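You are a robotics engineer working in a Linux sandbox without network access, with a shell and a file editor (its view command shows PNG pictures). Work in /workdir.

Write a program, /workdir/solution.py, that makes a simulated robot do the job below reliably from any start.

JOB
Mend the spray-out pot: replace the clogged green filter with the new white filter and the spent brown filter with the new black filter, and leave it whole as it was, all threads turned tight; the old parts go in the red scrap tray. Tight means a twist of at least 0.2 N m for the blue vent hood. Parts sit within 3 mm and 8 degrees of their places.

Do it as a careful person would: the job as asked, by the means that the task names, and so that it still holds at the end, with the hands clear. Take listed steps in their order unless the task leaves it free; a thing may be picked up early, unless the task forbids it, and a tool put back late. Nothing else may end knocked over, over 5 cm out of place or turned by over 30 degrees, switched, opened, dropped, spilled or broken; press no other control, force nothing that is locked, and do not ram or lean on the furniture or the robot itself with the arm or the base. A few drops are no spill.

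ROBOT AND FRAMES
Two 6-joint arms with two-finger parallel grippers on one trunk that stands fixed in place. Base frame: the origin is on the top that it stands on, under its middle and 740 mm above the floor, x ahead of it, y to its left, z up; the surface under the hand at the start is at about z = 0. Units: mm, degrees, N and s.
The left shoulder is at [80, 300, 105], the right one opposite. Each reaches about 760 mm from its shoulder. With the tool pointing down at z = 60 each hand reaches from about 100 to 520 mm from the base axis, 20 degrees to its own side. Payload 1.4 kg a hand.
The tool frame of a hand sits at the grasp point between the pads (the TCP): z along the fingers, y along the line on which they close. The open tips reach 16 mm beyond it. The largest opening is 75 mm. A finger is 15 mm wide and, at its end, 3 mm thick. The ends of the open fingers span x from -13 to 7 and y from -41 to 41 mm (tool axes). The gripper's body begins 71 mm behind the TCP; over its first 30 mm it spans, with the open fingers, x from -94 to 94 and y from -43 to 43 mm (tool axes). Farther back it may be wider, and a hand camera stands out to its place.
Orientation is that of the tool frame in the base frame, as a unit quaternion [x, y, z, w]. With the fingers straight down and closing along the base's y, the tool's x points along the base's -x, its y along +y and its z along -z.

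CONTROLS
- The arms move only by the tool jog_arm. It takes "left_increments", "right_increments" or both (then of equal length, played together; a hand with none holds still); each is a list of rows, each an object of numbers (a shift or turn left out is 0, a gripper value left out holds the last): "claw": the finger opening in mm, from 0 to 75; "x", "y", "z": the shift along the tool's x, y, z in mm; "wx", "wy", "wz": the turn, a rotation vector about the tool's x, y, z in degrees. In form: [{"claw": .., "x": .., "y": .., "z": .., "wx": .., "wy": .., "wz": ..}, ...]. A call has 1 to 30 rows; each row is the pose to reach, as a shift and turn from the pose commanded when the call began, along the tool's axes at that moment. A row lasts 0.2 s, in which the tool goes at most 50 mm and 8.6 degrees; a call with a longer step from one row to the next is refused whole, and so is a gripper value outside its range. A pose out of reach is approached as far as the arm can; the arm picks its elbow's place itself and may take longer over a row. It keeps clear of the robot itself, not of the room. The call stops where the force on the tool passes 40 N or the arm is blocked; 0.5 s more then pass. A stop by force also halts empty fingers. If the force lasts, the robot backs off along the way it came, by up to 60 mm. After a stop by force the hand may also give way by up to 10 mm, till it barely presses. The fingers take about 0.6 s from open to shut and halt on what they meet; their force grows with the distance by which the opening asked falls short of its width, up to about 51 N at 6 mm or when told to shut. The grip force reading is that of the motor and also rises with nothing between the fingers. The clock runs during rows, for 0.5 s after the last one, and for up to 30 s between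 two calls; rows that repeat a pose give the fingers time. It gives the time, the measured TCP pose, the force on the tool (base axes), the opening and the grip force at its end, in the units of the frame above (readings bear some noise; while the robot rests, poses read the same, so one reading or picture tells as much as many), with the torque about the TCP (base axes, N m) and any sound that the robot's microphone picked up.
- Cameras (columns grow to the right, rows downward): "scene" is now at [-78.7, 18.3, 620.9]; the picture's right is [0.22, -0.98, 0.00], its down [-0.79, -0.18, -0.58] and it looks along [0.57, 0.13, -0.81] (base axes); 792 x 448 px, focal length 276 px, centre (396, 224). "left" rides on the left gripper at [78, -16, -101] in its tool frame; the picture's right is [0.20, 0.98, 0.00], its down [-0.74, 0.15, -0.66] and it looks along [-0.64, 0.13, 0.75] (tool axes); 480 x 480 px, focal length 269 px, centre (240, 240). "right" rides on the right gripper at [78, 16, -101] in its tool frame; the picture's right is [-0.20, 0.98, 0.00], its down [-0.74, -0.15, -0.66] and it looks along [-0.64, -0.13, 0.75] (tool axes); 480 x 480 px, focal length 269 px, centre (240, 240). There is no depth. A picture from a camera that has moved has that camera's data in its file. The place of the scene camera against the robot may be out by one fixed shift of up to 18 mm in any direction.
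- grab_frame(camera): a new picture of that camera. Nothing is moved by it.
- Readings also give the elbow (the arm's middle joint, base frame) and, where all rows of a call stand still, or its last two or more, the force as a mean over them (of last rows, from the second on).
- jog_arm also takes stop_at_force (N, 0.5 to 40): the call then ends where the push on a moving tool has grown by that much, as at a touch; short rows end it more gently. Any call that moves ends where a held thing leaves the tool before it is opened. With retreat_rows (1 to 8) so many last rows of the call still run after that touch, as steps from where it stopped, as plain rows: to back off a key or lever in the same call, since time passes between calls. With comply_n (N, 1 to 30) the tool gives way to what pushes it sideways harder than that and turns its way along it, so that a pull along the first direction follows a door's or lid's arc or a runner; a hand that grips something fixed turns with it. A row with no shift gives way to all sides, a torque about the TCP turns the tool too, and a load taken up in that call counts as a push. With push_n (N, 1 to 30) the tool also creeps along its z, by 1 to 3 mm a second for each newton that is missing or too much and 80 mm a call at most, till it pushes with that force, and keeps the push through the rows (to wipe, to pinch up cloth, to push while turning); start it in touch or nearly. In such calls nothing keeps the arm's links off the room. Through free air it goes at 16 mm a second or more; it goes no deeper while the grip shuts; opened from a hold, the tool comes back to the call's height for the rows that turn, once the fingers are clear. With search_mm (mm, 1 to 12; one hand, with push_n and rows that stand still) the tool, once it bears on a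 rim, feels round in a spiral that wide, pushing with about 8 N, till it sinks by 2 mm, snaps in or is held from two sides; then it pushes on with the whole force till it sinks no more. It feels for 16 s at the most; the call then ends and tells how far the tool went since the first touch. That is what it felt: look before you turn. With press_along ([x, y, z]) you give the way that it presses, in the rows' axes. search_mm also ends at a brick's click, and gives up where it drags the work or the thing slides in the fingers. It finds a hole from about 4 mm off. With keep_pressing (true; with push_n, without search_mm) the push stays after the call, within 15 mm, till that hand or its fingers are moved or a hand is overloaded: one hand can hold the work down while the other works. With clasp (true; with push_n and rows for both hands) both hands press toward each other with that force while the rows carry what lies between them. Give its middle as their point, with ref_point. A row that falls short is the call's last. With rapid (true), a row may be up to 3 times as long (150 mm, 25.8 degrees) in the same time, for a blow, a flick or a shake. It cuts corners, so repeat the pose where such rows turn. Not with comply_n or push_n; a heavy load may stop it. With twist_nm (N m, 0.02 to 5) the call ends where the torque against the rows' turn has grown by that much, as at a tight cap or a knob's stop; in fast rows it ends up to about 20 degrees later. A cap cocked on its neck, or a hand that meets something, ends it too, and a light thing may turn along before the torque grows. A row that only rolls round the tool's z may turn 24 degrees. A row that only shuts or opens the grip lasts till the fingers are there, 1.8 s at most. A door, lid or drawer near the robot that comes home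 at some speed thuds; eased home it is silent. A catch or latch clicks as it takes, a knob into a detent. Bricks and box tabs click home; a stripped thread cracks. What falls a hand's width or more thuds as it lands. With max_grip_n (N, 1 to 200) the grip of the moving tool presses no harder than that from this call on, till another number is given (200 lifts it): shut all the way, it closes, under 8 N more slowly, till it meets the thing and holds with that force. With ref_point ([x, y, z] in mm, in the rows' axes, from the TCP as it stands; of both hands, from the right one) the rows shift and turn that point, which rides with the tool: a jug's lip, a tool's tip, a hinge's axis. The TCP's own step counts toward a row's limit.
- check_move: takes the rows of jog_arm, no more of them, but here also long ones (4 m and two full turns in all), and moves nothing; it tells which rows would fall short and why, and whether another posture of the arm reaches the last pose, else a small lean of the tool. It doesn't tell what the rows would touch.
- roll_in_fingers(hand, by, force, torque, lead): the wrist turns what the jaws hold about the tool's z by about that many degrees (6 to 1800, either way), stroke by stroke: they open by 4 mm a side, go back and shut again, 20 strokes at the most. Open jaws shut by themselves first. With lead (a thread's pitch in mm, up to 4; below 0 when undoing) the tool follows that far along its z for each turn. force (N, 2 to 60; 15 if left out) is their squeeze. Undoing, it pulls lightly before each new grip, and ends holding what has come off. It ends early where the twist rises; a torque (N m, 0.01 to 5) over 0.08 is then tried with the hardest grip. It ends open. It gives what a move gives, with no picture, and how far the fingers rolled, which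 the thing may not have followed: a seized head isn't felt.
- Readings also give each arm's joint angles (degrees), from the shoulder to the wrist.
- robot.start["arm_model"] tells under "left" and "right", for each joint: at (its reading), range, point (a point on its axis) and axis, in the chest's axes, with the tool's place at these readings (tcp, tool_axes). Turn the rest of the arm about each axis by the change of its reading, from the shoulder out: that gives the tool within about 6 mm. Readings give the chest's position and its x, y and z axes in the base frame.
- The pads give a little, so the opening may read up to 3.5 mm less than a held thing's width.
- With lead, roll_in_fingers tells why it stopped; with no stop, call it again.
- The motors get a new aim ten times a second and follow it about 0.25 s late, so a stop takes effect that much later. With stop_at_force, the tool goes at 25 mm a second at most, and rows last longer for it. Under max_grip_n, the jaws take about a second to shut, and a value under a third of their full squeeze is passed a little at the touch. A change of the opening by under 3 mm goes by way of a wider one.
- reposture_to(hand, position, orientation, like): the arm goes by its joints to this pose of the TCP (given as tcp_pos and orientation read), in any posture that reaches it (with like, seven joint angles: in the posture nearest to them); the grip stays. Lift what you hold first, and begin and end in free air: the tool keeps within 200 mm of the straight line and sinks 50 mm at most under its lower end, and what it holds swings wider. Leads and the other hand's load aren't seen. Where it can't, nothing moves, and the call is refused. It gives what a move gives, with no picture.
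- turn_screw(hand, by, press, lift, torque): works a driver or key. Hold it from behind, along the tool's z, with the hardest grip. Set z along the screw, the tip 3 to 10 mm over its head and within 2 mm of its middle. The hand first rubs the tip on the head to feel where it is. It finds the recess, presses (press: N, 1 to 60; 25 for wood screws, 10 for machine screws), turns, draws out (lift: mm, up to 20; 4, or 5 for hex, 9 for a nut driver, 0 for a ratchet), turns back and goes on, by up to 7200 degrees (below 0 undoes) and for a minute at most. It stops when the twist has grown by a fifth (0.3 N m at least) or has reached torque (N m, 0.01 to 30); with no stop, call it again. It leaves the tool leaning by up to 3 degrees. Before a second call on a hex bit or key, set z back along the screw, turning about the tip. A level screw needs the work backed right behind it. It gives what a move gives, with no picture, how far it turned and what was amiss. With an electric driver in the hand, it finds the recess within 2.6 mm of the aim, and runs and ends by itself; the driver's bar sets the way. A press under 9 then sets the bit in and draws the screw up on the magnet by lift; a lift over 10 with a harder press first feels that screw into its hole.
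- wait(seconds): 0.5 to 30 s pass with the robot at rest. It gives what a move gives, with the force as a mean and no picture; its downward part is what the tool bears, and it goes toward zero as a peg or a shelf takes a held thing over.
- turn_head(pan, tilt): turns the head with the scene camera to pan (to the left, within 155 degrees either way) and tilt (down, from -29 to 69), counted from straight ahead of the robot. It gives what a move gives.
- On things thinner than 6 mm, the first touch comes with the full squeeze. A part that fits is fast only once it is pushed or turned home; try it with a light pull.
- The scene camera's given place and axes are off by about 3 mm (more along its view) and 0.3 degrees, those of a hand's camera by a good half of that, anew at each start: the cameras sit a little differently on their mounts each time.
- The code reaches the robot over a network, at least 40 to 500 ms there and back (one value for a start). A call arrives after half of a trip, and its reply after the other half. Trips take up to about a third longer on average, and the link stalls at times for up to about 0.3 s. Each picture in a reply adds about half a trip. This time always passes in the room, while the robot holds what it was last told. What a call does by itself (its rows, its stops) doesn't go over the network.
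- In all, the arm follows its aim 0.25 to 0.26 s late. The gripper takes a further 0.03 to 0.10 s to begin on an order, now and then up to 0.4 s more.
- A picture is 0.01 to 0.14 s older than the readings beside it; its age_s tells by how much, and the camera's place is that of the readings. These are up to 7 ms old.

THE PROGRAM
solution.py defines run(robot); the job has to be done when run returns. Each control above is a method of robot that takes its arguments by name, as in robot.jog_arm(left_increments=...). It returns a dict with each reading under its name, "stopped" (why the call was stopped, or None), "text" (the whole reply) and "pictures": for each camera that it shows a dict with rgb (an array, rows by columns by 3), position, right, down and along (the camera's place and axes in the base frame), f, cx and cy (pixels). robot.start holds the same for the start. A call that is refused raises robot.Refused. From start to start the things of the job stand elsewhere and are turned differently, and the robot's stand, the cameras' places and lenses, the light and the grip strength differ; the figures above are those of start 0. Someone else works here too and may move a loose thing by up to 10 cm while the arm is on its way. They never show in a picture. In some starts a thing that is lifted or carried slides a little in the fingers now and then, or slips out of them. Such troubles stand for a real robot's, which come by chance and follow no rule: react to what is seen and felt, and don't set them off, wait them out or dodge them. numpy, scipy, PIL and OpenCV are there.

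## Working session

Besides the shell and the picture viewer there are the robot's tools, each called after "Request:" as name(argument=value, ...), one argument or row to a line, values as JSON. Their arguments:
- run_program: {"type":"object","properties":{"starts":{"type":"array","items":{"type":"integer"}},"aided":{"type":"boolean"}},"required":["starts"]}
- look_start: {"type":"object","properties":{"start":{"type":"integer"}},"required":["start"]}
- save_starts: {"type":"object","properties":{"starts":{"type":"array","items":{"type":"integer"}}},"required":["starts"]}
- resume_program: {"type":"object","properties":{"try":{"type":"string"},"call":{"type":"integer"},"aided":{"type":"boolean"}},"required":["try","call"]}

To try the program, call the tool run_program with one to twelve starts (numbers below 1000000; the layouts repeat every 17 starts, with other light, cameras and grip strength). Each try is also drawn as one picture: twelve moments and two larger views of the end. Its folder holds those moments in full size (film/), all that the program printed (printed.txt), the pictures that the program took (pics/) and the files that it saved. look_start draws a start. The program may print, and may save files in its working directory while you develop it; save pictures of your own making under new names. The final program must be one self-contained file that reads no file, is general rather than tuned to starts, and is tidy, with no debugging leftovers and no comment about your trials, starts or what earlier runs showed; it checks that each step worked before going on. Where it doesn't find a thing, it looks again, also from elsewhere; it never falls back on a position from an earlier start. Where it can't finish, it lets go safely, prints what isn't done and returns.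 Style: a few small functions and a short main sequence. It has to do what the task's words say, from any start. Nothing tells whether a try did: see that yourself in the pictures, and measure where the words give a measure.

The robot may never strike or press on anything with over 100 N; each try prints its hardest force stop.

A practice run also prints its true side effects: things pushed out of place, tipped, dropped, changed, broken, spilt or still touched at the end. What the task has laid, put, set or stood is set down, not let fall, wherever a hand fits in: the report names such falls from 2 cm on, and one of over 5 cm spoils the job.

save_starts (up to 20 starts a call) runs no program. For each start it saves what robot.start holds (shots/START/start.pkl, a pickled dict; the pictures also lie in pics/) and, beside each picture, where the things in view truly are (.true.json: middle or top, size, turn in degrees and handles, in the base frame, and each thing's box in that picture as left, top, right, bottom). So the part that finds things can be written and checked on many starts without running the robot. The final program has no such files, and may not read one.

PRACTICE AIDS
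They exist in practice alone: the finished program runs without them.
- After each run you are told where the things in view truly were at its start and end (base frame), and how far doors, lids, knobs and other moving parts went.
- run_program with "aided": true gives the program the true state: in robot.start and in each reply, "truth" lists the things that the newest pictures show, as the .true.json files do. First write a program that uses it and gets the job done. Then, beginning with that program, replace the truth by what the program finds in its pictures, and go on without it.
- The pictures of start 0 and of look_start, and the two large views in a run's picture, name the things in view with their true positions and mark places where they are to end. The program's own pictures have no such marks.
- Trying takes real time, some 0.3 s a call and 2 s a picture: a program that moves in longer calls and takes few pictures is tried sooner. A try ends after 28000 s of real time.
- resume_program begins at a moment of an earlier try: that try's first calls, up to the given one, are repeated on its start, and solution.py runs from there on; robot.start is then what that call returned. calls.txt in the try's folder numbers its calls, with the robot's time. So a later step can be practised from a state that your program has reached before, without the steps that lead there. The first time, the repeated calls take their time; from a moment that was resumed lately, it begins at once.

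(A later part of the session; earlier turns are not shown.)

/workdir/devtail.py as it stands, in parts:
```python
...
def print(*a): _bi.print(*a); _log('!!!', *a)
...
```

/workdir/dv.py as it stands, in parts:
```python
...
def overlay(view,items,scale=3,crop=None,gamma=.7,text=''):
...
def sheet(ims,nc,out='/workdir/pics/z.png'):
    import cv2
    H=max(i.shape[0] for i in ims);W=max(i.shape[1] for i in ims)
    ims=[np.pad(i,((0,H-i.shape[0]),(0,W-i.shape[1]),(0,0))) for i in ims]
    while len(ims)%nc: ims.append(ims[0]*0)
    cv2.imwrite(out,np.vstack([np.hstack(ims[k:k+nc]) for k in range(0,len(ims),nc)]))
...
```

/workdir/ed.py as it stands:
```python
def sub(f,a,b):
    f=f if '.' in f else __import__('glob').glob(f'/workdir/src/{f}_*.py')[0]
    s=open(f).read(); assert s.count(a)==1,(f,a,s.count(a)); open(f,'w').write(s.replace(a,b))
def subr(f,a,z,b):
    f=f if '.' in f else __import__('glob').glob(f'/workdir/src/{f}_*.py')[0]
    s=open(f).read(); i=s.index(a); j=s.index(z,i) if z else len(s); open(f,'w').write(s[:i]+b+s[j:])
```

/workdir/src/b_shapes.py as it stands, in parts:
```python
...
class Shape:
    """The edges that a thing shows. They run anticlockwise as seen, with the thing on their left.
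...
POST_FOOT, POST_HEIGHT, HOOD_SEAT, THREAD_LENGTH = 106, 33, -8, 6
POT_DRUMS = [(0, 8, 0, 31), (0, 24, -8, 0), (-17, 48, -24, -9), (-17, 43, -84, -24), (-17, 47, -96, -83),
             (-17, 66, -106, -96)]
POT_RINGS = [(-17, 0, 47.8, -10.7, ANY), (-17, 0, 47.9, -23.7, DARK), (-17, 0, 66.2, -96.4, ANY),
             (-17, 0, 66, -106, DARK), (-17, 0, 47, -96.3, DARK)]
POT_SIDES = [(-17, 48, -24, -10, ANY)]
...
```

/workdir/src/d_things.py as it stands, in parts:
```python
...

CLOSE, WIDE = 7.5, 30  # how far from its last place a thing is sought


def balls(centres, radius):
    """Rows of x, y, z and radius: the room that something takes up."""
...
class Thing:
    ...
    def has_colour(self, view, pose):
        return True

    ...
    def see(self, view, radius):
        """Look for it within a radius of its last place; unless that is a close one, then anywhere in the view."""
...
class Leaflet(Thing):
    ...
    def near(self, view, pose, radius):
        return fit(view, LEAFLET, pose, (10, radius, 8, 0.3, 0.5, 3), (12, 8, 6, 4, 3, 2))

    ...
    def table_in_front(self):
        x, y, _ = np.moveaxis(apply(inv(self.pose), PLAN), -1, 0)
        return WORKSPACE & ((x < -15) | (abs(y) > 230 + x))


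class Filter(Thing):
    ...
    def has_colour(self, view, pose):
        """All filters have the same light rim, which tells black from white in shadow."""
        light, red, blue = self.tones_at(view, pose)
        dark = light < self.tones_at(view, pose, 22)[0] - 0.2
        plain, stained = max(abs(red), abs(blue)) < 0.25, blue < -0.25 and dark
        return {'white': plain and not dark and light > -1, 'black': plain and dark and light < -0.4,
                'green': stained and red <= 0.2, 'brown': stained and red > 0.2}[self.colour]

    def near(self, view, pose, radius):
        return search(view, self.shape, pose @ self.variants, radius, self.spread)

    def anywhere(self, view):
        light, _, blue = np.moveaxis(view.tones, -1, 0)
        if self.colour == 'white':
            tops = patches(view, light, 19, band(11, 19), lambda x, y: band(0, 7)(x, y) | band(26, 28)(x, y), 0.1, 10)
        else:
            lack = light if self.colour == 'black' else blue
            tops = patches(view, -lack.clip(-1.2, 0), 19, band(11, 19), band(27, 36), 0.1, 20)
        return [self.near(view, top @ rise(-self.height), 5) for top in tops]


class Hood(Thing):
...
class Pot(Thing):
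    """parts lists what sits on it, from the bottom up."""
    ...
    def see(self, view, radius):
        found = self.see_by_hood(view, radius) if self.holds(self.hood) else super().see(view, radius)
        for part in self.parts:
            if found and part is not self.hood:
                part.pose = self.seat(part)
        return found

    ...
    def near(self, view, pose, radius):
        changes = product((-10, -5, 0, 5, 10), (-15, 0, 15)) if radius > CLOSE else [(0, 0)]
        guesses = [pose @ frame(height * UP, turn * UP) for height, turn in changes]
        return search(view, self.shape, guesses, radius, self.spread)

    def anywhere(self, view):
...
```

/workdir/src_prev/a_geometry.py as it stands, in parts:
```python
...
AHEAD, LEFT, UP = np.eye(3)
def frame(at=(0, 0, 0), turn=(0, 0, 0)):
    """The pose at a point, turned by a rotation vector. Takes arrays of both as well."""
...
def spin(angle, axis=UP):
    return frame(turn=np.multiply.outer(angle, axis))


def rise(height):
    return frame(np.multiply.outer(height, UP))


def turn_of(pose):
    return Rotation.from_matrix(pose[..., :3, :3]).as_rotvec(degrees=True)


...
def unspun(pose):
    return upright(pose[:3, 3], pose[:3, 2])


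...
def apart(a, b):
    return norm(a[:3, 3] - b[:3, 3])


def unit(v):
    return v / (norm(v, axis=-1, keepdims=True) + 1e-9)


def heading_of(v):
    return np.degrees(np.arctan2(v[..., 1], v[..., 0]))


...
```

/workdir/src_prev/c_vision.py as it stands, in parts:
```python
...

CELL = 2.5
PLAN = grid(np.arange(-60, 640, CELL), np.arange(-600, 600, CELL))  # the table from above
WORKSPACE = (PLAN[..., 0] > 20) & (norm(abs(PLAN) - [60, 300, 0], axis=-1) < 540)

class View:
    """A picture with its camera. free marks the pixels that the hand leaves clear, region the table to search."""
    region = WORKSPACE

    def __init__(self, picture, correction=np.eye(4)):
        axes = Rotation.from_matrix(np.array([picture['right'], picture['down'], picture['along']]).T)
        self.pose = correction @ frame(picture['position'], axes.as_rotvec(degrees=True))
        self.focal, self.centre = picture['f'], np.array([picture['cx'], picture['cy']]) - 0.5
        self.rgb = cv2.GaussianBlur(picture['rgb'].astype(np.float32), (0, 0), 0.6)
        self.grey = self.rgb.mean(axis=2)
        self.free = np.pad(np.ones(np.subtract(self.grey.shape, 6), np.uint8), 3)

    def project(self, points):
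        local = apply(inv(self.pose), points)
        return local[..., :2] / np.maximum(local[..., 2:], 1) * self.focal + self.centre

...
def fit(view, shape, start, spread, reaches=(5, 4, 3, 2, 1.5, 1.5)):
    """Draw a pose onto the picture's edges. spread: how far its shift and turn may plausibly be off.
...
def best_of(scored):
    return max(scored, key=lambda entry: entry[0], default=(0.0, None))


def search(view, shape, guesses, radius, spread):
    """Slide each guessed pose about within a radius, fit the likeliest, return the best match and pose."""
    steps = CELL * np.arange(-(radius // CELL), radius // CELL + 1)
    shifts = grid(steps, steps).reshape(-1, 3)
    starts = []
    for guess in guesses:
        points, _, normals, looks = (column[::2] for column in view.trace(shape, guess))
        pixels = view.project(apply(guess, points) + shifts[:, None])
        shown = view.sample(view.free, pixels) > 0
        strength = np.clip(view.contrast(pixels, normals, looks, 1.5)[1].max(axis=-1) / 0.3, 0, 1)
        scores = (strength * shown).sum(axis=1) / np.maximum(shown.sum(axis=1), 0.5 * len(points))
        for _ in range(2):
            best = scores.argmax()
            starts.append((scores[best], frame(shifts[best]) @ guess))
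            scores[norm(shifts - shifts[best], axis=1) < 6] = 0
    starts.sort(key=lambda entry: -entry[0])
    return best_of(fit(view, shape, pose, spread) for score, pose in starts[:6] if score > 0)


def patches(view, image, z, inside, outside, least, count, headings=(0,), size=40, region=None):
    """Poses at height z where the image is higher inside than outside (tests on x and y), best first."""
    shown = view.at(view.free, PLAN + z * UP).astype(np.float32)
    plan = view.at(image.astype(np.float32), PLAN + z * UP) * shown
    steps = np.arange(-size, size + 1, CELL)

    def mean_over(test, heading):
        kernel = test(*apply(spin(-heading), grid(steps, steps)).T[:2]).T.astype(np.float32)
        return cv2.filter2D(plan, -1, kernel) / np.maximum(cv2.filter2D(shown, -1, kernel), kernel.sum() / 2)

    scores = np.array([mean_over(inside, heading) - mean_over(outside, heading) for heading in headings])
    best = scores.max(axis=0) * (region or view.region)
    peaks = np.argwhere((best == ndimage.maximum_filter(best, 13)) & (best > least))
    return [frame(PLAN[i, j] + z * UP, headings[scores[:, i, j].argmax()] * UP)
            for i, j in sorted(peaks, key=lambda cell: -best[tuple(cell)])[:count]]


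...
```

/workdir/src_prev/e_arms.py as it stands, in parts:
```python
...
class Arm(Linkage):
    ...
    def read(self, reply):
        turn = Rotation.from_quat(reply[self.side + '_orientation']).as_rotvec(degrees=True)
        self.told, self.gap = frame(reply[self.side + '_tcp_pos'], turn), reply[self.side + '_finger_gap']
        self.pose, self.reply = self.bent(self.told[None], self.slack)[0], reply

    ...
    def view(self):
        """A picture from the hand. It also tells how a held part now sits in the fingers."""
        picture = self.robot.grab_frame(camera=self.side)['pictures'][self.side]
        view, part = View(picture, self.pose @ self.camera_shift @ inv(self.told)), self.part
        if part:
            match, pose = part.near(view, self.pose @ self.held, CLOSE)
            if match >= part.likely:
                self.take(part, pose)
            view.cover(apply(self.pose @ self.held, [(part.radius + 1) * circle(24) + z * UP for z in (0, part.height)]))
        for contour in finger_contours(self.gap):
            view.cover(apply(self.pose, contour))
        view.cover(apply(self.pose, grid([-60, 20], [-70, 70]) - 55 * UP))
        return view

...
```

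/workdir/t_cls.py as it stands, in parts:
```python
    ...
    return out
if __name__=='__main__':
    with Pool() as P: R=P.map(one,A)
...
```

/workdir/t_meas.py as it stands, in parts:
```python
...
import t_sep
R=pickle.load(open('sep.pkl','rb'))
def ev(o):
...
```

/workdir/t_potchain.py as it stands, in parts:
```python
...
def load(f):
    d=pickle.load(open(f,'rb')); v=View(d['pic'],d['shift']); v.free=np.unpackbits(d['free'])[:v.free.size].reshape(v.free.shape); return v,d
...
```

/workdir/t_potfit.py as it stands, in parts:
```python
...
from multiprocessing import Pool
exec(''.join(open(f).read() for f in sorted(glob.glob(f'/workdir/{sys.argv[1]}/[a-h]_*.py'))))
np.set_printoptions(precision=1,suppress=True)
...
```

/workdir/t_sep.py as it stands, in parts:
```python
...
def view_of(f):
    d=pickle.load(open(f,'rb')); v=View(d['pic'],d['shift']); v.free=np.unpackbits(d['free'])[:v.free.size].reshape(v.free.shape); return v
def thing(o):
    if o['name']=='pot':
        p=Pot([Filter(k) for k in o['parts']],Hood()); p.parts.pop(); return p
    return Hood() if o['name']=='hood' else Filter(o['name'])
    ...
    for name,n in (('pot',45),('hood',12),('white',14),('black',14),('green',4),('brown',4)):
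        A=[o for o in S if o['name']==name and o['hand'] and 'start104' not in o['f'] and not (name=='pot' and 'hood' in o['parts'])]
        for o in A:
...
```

```bash
cd /workdir && export OMP_NUM_THREADS=1 OPENBLAS_NUM_THREADS=1 && rm -rf src_prev && cp -r src src_prev && python - <<'E'
from ed import *
sub('b','(-17, 48, -24, -9)','(-17, 48, -24, -10.5)')
E
python t_cls.py | grep -E "^\(|47.8"; sed -i "s/R=pickle.load(open('sep.pkl','rb'))/R=[o for o in pickle.load(open('sep.pkl','rb')) if o['tag']!='held']/" t_meas.py; python t_meas.py "[]"; python t_potfit.py src_prev close; python t_potfit.py src close
```

```text
() 66
   r (-17.0, 0.0, 47.8, -10.7, 0.0)     n  59 hit 0.80 w 0.93 off +0.12
('green',) 61
   r (-17.0, 0.0, 47.8, -10.7, 0.0)     n  60 hit 0.60 w 0.86 off +0.08
('green', 'brown') 87
   r (-17.0, 0.0, 47.8, -10.7, 0.0)     n  53 hit 0.66 w 0.88 off +0.12
('white',) 88
   r (-17.0, 0.0, 47.8, -10.7, 0.0)     n  53 hit 0.66 w 0.86 off +0.02
('white', 'black') 83
   r (-17.0, 0.0, 47.8, -10.7, 0.0)     n  46 hit 0.69 w 0.88 off +0.08
base                         | pot R26 40 52 W19 24 33 | hoo R50 54 60 W23 29 30 | whi R41 47 51 W22 33 36 | bla R34 47 59 W16 32 38 moved 1.25
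white 63 m p5/50 [0.37, 0.53] mean [ 0.5 -0.4 -0.4] std [1.5 0.6 1.3] tilt 0.8 head 3.2 bad 0.0
black 108 m p5/50 [0.4, 0.54] mean [-0.6 -0.   0.9] std [1.4 0.8 0.9] tilt 1.6 head 3.3 bad 0.03
hood 108 m p5/50 [0.42, 0.51] mean [ 0.4 -0.1  0. ] std [2.1 0.8 1.8] tilt 1.1 head 3.9 bad 0.06
within-case std [0.6 0.3 0.5]
white 63 m p5/50 [0.5, 0.54] mean [-0.5 -0.3  0.4] std [1.3 0.4 1. ] tilt 1.1 head 2.9 bad 0.0
black 108 m p5/50 [0.41, 0.55] mean [-0.2 -0.   0.5] std [1.5 0.7 0.8] tilt 1.0 head 3.1 bad 0.04
hood 108 m p5/50 [0.43, 0.54] mean [ 0.1 -0.1  0.1] std [1.7 0.7 1. ] tilt 0.8 head 3.4 bad 0.02
within-case std [0.4 0.1 0.3]
```

```bash
cd /workdir && export OMP_NUM_THREADS=1 OPENBLAS_NUM_THREADS=1 && cat > t_worst.py <<'E'
from t_sep import *
R=[o for o in pickle.load(open('sep.pkl','rb')) if o['tag']!='held' and o['name']==sys.argv[1]]
res=[]
for o in R:
    v=view_of(o['f']); t=thing(o); m,p=search(v,t.shape,[o['pose']],CLOSE,t.spread); res.append((m,p,o,v,t))
res.sort(key=lambda r:r[0]); ims=[]
for m,p,o,v,t in res[:6]:
    print(o['f'],o['parts'],round(m,2),o['m'],p[:3,3],turn_of(unspun(p)),heading_of(p[:,0]).round())
    c=v.project(p[:3,3]); ims.append(overlay(v,[(t.shape,p)],2.4,(c[0]-120,max(c[1]-150,0),c[0]+120,max(c[1]-150,0)+220),gamma=.55,text=f'{m:.2f}'))
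sheet(ims,3)
E
python t_worst.py pot
```

```text
runs/019_start4/ov/053.pkl ['white'] 0.36 0.45 [330.5 -25.4  94.9] [-0.2  3.9  0. ] -105.0
runs/020_start2018/ov/021.pkl ['green', 'brown'] 0.38 0.33 [222.1 -99.5 107.1] [0.6 1.4 0. ] -63.0
runs/019_start4/ov/052.pkl ['white'] 0.39 0.44 [327.5 -24.   95.6] [0.4 3.5 0. ] -100.0
runs/020_start2018/ov/049.pkl ['green'] 0.39 0.39 [ 223.6 -101.6  105.6] [ 0.9 -0.3  0. ] -56.0
runs/019_start15/ov/063.pkl ['white', 'black'] 0.4 0.45 [193.  -79.1 101.7] [-0.4  1.9  0. ] -112.0
runs/020_start115/ov/032.pkl ['green'] 0.4 0.39 [237.2 -56.5 106.5] [0.3 0.5 0. ] -38.0
```

View /workdir/pics/z.png

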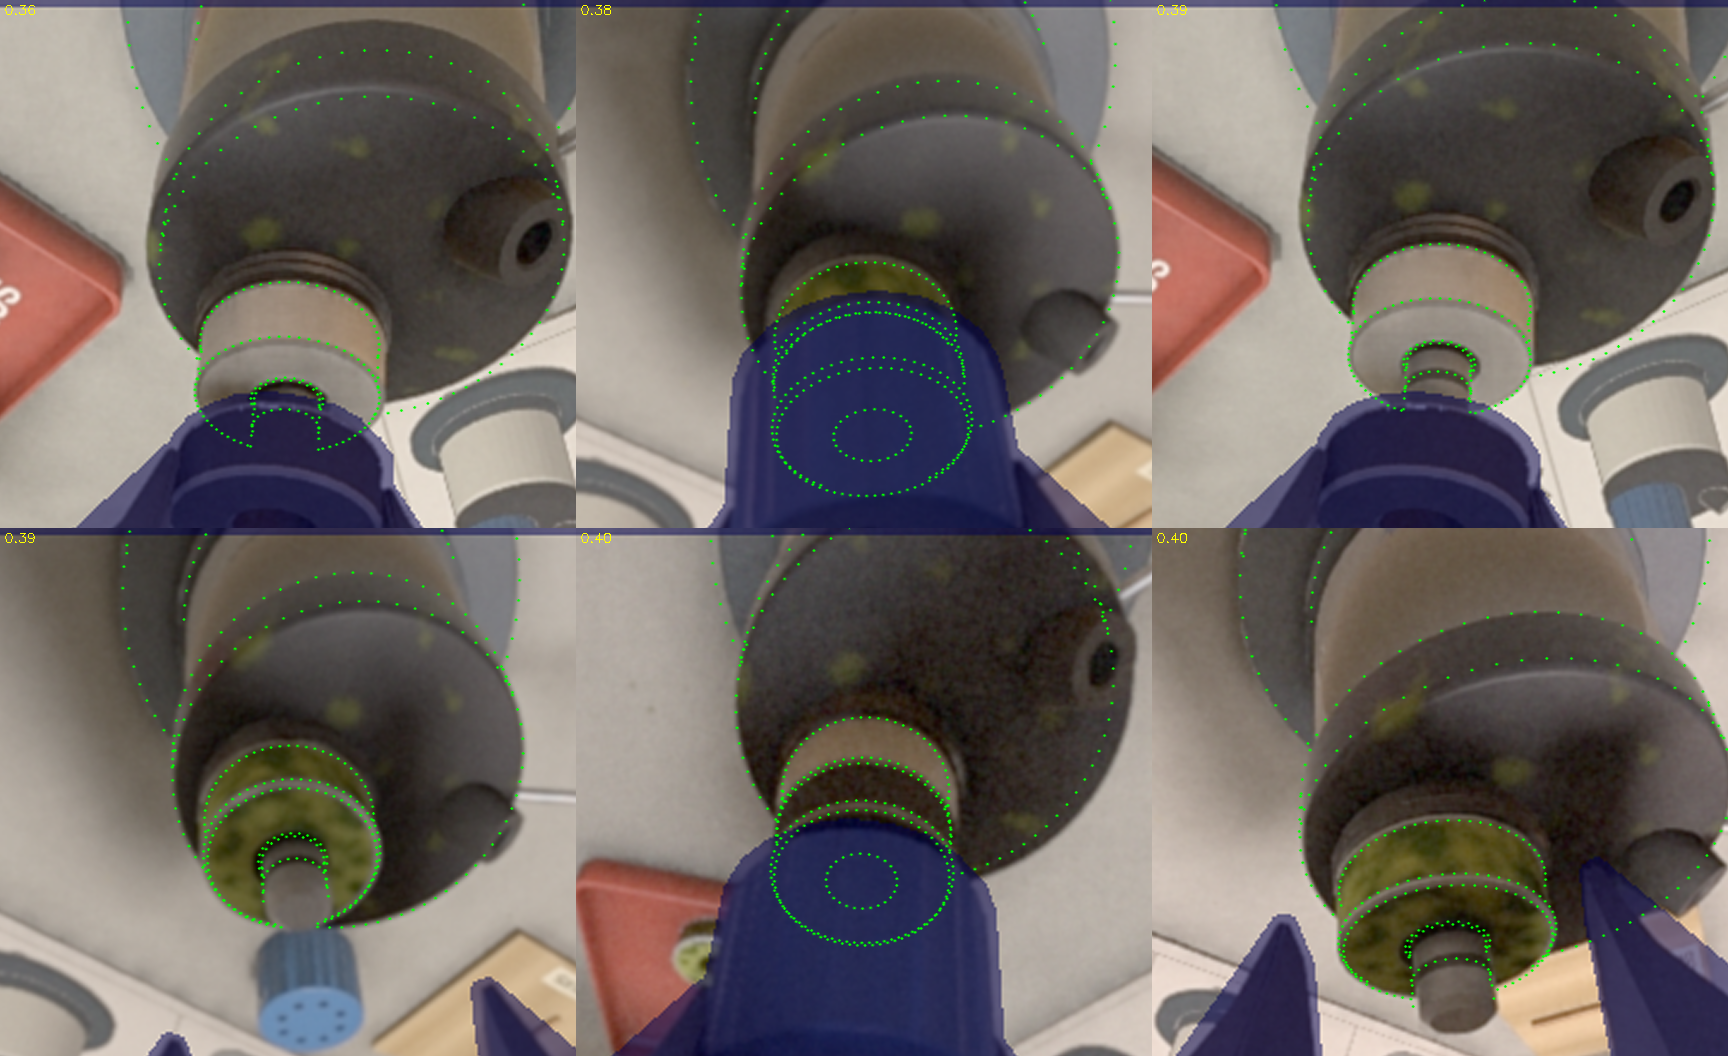

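```bash
cd /workdir && export OMP_NUM_THREADS=1 OPENBLAS_NUM_THREADS=1 && cat > t_pol.py <<'E'
from t_sep import *
R=[o for o in pickle.load(open('sep.pkl','rb')) if o['tag']!='held' and o['name']=='pot']
BODY=Shape(POT_DRUMS,POT_RINGS,POT_SIDES)
def polish(v,t,m,p,mode):
    sh=t.shape
    if mode==0: return m,p
    if mode==1: q=[fit(v,sh,p,t.spread,(12,9,6,4,3,2,1.5,1.5))]
    if mode==2: q=[fit(v,sh,fit(v,Shape(sh.drums,POT_RINGS,POT_SIDES),p,t.spread,(12,9,6,4,3,2))[1],t.spread)]
    if mode==3: q=[fit(v,sh,p@spin(a),t.spread) for a in (-12,12)]+[fit(v,sh,frame(s*unit(p[:3,3]-v.pose[:3,3]))@p,t.spread) for s in (-7,7)]
    if mode==4: q=[fit(v,sh,frame(s*unit(p[:3,3]-v.pose[:3,3]))@p@spin(a),t.spread) for s in (-7,0,7) for a in (-12,0,12)]
    if mode==5: q=[fit(v,sh,fit(v,Shape(sh.drums,POT_RINGS,POT_SIDES),p,t.spread,(20,14,9,6,4,3,2))[1],t.spread)]
    return best_of([(m,p),*q])
def ev(o):
    v=view_of(o['f']); t=thing(o); rng=np.random.default_rng(2); out=[]
    for k in range(3):
        g=o['pose']@frame(rng.normal(0,[2,2,4]),rng.normal(0,[1.5,1.5,8]))
        m,p=search(v,t.shape,[g],CLOSE,t.spread)
        out.append([polish(v,t,m,p,mode) for mode in range(6)])
    bm,bp=best_of(sum(out,[]))
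    return [[(m,bm-m,apart(p,bp)) for m,p in r] for r in out]
with Pool() as P: A=np.array(P.map(ev,R)).reshape(-1,6,3)
for k in range(6): print(k,'m',np.percentile(A[:,k,0],[0,5,50]).round(2).tolist(),'short>.05',(A[:,k,1]>.05).mean().round(2),'far>3',(A[:,k,2]>3).mean().round(2))
E
time python t_pol.py
```

```text
0 m [0.24, 0.33, 0.5] short>.05 0.26 far>3 0.06
1 m [0.38, 0.43, 0.52] short>.05 0.03 far>3 0.01
2 m [0.33, 0.42, 0.52] short>.05 0.07 far>3 0.03
3 m [0.34, 0.42, 0.53] short>.05 0.05 far>3 0.02
4 m [0.34, 0.43, 0.53] short>.05 0.03 far>3 0.02
5 m [0.33, 0.4, 0.52] short>.05 0.07 far>3 0.02
real	1m15.923s
user	2m23.980s
sys	0m0.579s
```

```bash
cd /workdir && export OMP_NUM_THREADS=1 OPENBLAS_NUM_THREADS=1 && python - <<'E'
from ed import *
sub('c','''    return best_of(fit(view, shape, pose, spread) for score, pose in starts[:6] if score > 0)
''','''    match, pose = best_of(fit(view, shape, pose, spread) for _, pose in starts[:6])
    return best_of([(match, pose), fit(view, shape, pose, spread, (12, 9, 6, 4, 3, 2, 1.5, 1.5))])
''')
E
cat > t_wide.py <<'E'
"""wide searches at hover with a wrong arm frame"""
from dv import *
from multiprocessing import Pool
g={}
for f in sorted(glob.glob(f'/workdir/{sys.argv[1]}/[a-h]_*.py')): exec(compile(open(f).read(),f,'exec'),g)
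globals().update(g)
S=pickle.load(open('set.pkl','rb')); N=int(sys.argv[2]); K=float(sys.argv[3])
def one(o):
    cv2.setNumThreads(1); rng=np.random.default_rng(int(o['m']*1000)+int(o['f'][-7:-4]))
    d=pickle.load(open(o['f'],'rb')); v0=View(d['pic'],d['shift'])
    wrist=frame(v0.pose[:3,3]+[0,0,60])
    err=wrist@frame(K*rng.normal(0,[7,7,8]),K*rng.normal(0,[4,4,3]))@inv(wrist)
    v=View(d['pic'],err@d['shift']); v.free=np.unpackbits(d['free'])[:v.free.size].reshape(v.free.shape)
    if o['name']=='pot': t=Pot([Filter(k) for k in o['parts']],Hood()); t.parts.pop()
    else: t=Hood() if o['name']=='hood' else Filter(o['name'])
    t.pose=o['pose']; true=err@o['pose']; t0=time.time()
    ok=t.see(v,WIDE); hd=(heading_of(t.pose[:,0])-heading_of(true[:,0])+180)%360-180
    return ok,apart(t.pose,true),time.time()-t0,apart(true,o['pose']),(true-o['pose'])[2,3],hd if o['name']=='pot' else 0
if __name__=='__main__':
    rng=np.random.default_rng(0)
    for name in sys.argv[4:] or ('hood','pot','white','black'):
        A=[o for o in S if o['name']==name and o['hand'] and o['wide'] and o['tag']=='' and 'start104' not in o['f'] and not (name=='pot' and 'hood' in o['parts']) and not ('2018' in o['f'] and int(o['f'][-7:-4])>49)]
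        A=[A[i] for i in rng.choice(len(A),N,replace=len(A)<N)]
        with Pool() as P: R=np.array(P.map(one,A))
        good=(R[:,0]>0)&(R[:,1]<10)&(abs(R[:,5])<20)
        print(name,'good',good.sum(),'missed',(R[:,0]==0).sum(),'wrong',((R[:,0]>0)&~good).sum(),'time',R[:,2].mean().round(1),'off',np.percentile(R[:,3],[50,90]),flush=True)
        for o,r in zip(A,R):
            if not((r[0]>0)&(r[1]<10)&(abs(r[5])<20)): print('   ',o['f'][5:].replace('/ov','')[:-4],o['parts'] if name=='pot' else '',r)
E
time python t_wide.py src 24 1.2
```

```text
hood good 22 missed 2 wrong 0 time 0.7 off [28.8 45.2]
    020_start100/004  [  0.   45.6   1.5  45.6 -24.4   0. ]
    019_start0/004  [ 0.  33.7  1.6 33.7 19.1  0. ]
pot good 23 missed 1 wrong 0 time 4.4 off [27.6 52.1]
    019_start4/032 ['green'] [ 0.  56.8 15.3 56.8 18.2 -5.4]
white good 18 missed 1 wrong 5 time 0.8 off [30.1 54.3]
    020_start100/035  [  1.  135.1   1.3  35.   25.    0. ]
    019_start15/035  [  1.  210.9   1.3  27.4  16.9   0. ]
    020_start100/036  [ 0.  56.4  1.3 56.4 27.3  0. ]
    020_start777013/035  [  1.  252.    1.3  34.5  23.2   0. ]
    020_start777013/037  [  1.  231.5   1.2  40.4  -7.    0. ]
    019_start6/037  [  1.  437.4   1.3  30.9 -21.7   0. ]
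black good 22 missed 1 wrong 1 time 0.8 off [31.1 45.1]
    019_start8/043  [ 0.  44.8  1.7 44.8 21.3  0. ]
    019_start12/042  [  1.  538.5   3.3  52.7  -3.8   0. ]
real	1m37.518s
user	2m20.915s
sys	0m18.890s
```

```bash
cd /workdir && export OMP_NUM_THREADS=1 OPENBLAS_NUM_THREADS=1 && python - <<'E'
from ed import *
sub('c','''CELL = 2.5
''','''CELL = 2.5
CLOSE, WIDE = 7.5, 40  # how far from its last place a thing is sought
''')
sub('d','''CLOSE, WIDE = 7.5, 30  # how far from its last place a thing is sought


''','')
sub('c','''    """A picture with its camera. free marks the pixels that the hand leaves clear, region the table to search."""
    region = WORKSPACE
''','''    """A picture with its camera.

    free marks the pixels that the hand leaves clear and region the table to search;
    depths tells how much nearer or farther than expected things may seem.
    """
    region, depths = WORKSPACE, (0,)
''')
sub('c','''    for guess in guesses:
        points,''','''    for guess, depth in product(guesses, view.depths if radius > CLOSE else (0,)):
        guess = frame(depth * unit(guess[:3, 3] - view.pose[:3, 3])) @ guess
        points,''')
sub('e','''        view, part = View(picture, self.pose @ self.camera_shift @ inv(self.told)), self.part
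''','''        view, part = View(picture, self.pose @ self.camera_shift @ inv(self.told)), self.part
        view.depths = (-20, 0, 20)
''')
sub('d','''        changes = product((-10, -5, 0, 5, 10), (-15, 0, 15)) if radius > CLOSE else [(0, 0)]
        guesses = [pose @ frame(height * UP, turn * UP) for height, turn in changes]
        return search(view, self.shape, guesses, radius, self.spread)
''','''        return search(view, self.shape, pose @ spin((-15, 0, 15) if radius > CLOSE else (0,)), radius, self.spread)
''')
sub('d','top @ rise(-self.height), 5)','top @ rise(-self.height), 8)')
sub('t_wide.py','''    t.pose=o['pose']; true''','''    v.depths=eval(__import__('os').environ.get('D','(-20,0,20)'))
    import re
    m=re.search(r'leaflet m=\\S+ \\[([^\\]]*)\\] t\\[[^\\]]*\\] h(\\S+)',open(o['f'][:-10]+'log.txt').read()); lf=Leaflet(); lf.pose=frame(np.array(m[1].split(),float),float(m[2])*UP); v.region=lf.table_in_front()
    t.pose=o['pose']; true''')
E
time python t_wide.py src 24 1.2
```

```text
hood good 24 missed 0 wrong 0 time 2.1 off [28.8 45.2]
pot good 23 missed 1 wrong 0 time 5.0 off [27.6 52.1]
    019_start4/032 ['green'] [ 0.  56.8 12.9 56.8 18.2 -5.4]
white good 22 missed 1 wrong 1 time 3.0 off [30.1 54.3]
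    020_start100/036  [ 0.  56.4  4.5 56.4 27.3  0. ]
    019_start1/038  [  1.  101.8   2.3  57.1  14.7   0. ]
black good 24 missed 0 wrong 0 time 2.7 off [31.1 45.1]
real	2m46.259s
user	3m59.293s
sys	1m5.538s
```

```bash
cd /workdir && export OMP_NUM_THREADS=1 OPENBLAS_NUM_THREADS=1 && python - <<'E'
from ed import *
sub('t_wide.py','''    return ok,apart''','''    if not ok or apart(t.pose,true)>10 or (o['name']=='pot' and abs(hd)>20): cv2.imwrite(f"pics/w_{o['f'][5:].replace('/ov/','_')[:-4]}.png",overlay(v,[(t.shape,true),(t.shape,t.pose)],1.2))
    return ok,apart''')
E
rm -f pics/w_*; python t_wide.py src 30 1.8 white black; python - <<'E'
from dv import *; import cv2
sheet([cv2.imread(f) for f in sorted(glob.glob('pics/w_*'))][:9],3); print(sorted(glob.glob('pics/w_*')))
E
```

```text
white good 23 missed 2 wrong 5 time 2.3 off [45.2 74.5]
    020_start100/035  [  1.  184.    3.2  53.1  38.7   0. ]
    020_start777013/035  [  1.  226.5   3.4  52.4  37.1   0. ]
    019_start6/037  [  1.  360.5   3.3  46.  -31.8   0. ]
    020_start100/036  [ 0.  84.4  3.2 84.4 44.   0. ]
    019_start6/035  [ 0.  63.3  3.1 63.3 45.9  0. ]
    019_start15/036  [  1.  407.1   3.4  46.1  -9.2   0. ]
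    019_start0/038  [  1.  291.9   2.9  94.3  29.3   0. ]
black good 28 missed 2 wrong 0 time 2.6 off [39.3 59.3]
    019_start8/043  [ 0.  66.5  5.1 66.5 34.1  0. ]
    019_start8/043  [ 0.  66.5  4.8 66.5 34.1  0. ]
['pics/w_019_start0_038.png', 'pics/w_019_start15_036.png', 'pics/w_019_start6_035.png', 'pics/w_019_start6_037.png', 'pics/w_019_start8_043.png', 'pics/w_020_start100_035.png', 'pics/w_020_start100_036.png', 'pics/w_020_start777013_035.png']
```

View /workdir/pics/z.png

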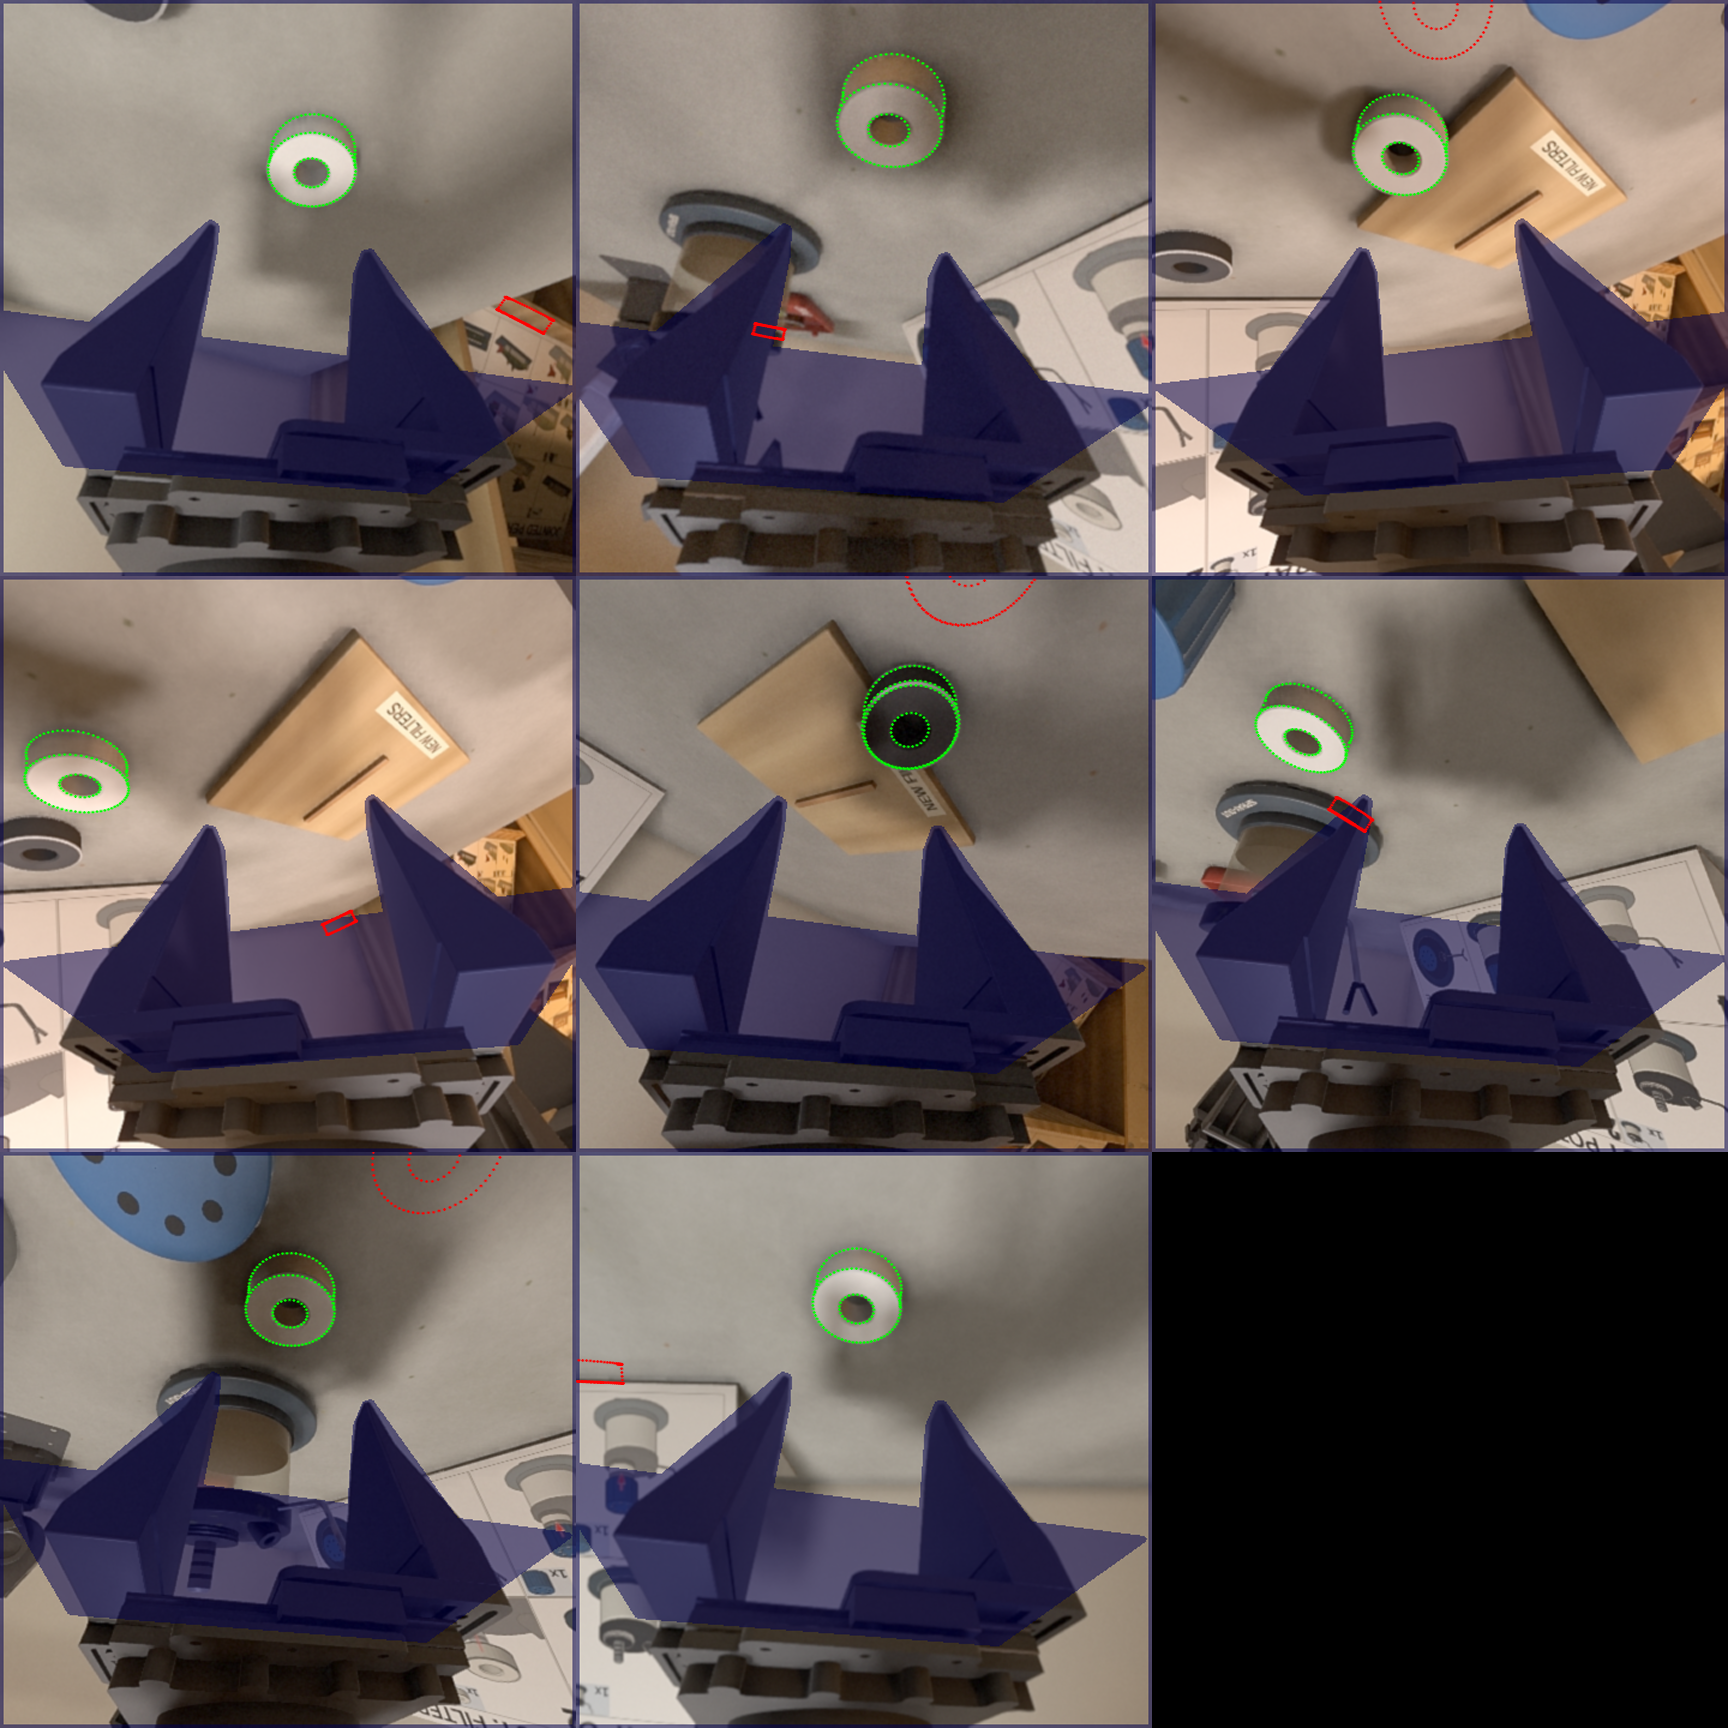

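```bash
cd /workdir && export OMP_NUM_THREADS=1 OPENBLAS_NUM_THREADS=1 && python - <<'E'
from ed import *
sub('c','''    best = scores.max(axis=0) * (region or view.region)
''','''    steep = unit(view.pose[:3, 3] - PLAN - z * UP)[..., 2] > 0.5
    best = scores.max(axis=0) * steep * (region or view.region)
''')
E
cat > t_rw.py <<'E'
"""right and wrong scores of wide searches"""
from t_sep import *
def one(o):
    cv2.setNumThreads(1); v=view_of(o['f']); t=thing(o); rng=np.random.default_rng(int(o['m']*1000))
    if o['hand']: v.depths=(-20,0,20)
    ref=o['pose']; m,p=t.near(v,frame(rng.normal(0,[4,4,6]))@ref,10)
    a=rng.uniform(0,6.28); w,q=t.near(v,frame((75*np.cos(a),75*np.sin(a),0))@ref,WIDE)
    return m,t.has_colour(v,p),apart(p,ref),w*(apart(q,ref)>15),t.has_colour(v,q),apart(q,ref)
if __name__=='__main__':
    rng=np.random.default_rng(0)
    for name in sys.argv[2:]:
        A=[o for o in S if o['name']==name and o['hand'] and o['wide'] and o['tag']=='' and 'start104' not in o['f'] and not (name=='pot' and 'hood' in o['parts']) and not ('2018' in o['f'] and int(o['f'][-7:-4])>49)]
        A=sorted(A,key=lambda o:o['m'])[:int(sys.argv[1])]
        with Pool() as P: R=np.array(P.map(one,A))
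        print(name,len(A),'right',(100*np.sort(R[:,0])[:8]).round(),'colour fails',(R[:,1]==0).sum(),'wrong',(100*np.sort(R[:,3])[::-1][:6]).round(),'with colour',(100*np.sort(R[:,3]*R[:,4])[::-1][:6]).round(),flush=True)
E
time python t_rw.py 40 pot hood white black
```

```text
pot 40 right [26. 45. 46. 47. 47. 47. 47. 47.] colour fails 0 wrong [27. 25. 24. 23. 23. 22.] with colour [27. 25. 24. 23. 23. 22.]
hood 40 right [51. 54. 57. 57. 58. 59. 59. 60.] colour fails 0 wrong [34. 33. 32. 30. 29. 27.] with colour [34. 33. 32. 30. 29. 27.]
white 30 right [57. 58. 59. 60. 60. 61. 61. 62.] colour fails 0 wrong [50. 50. 41. 39. 35. 34.] with colour [50. 50. 39. 35. 34. 27.]
black 27 right [48. 57. 59. 60. 63. 63. 63. 65.] colour fails 0 wrong [38. 25. 24. 21. 15. 13.] with colour [15. 13. 12.  9.  9.  0.]
real	2m51.540s
user	4m15.018s
sys	1m3.038s
```

```bash
cd /workdir && export OMP_NUM_THREADS=1 OPENBLAS_NUM_THREADS=1 && python - <<'E'
from ed import *
sub('t_rw.py','''    return m,t.has''','''    tag=o['f'][5:].replace('/ov/','_')[:-4]
    if m<t.sure+.03: cv2.imwrite(f"pics/w_R{tag}.png",overlay(v,[(t.shape,p)],1.2,text=f'R {m:.2f} {tag}'))
    if w>t.sure-.06 and apart(q,ref)>15 and t.has_colour(v,q): cv2.imwrite(f"pics/w_W{tag}.png",overlay(v,[(t.shape,q)],1.2,text=f'W {w:.2f} {tag}'))
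    return m,t.has''')
E
rm -f pics/w_*; python t_rw.py 30 white; python t_rw.py 14 pot;  python - <<'E'
from dv import *; import cv2
sheet([cv2.imread(f) for f in sorted(glob.glob('pics/w_*'))][:6],3); print(sorted(glob.glob('pics/w_*')))
E
```

```text
white 30 right [57. 58. 59. 60. 60. 61. 61. 62.] colour fails 0 wrong [50. 50. 41. 39. 35. 34.] with colour [50. 50. 39. 35. 34. 27.]
pot 14 right [26. 46. 47. 47. 47. 48. 48. 49.] colour fails 0 wrong [25. 22. 18. 17. 16. 16.] with colour [25. 22. 18. 17. 16. 16.]
['pics/w_R020_start115_030.png', 'pics/w_W019_start10_035.png', 'pics/w_W019_start9_036.png', 'pics/w_W020_start100_035.png']
```

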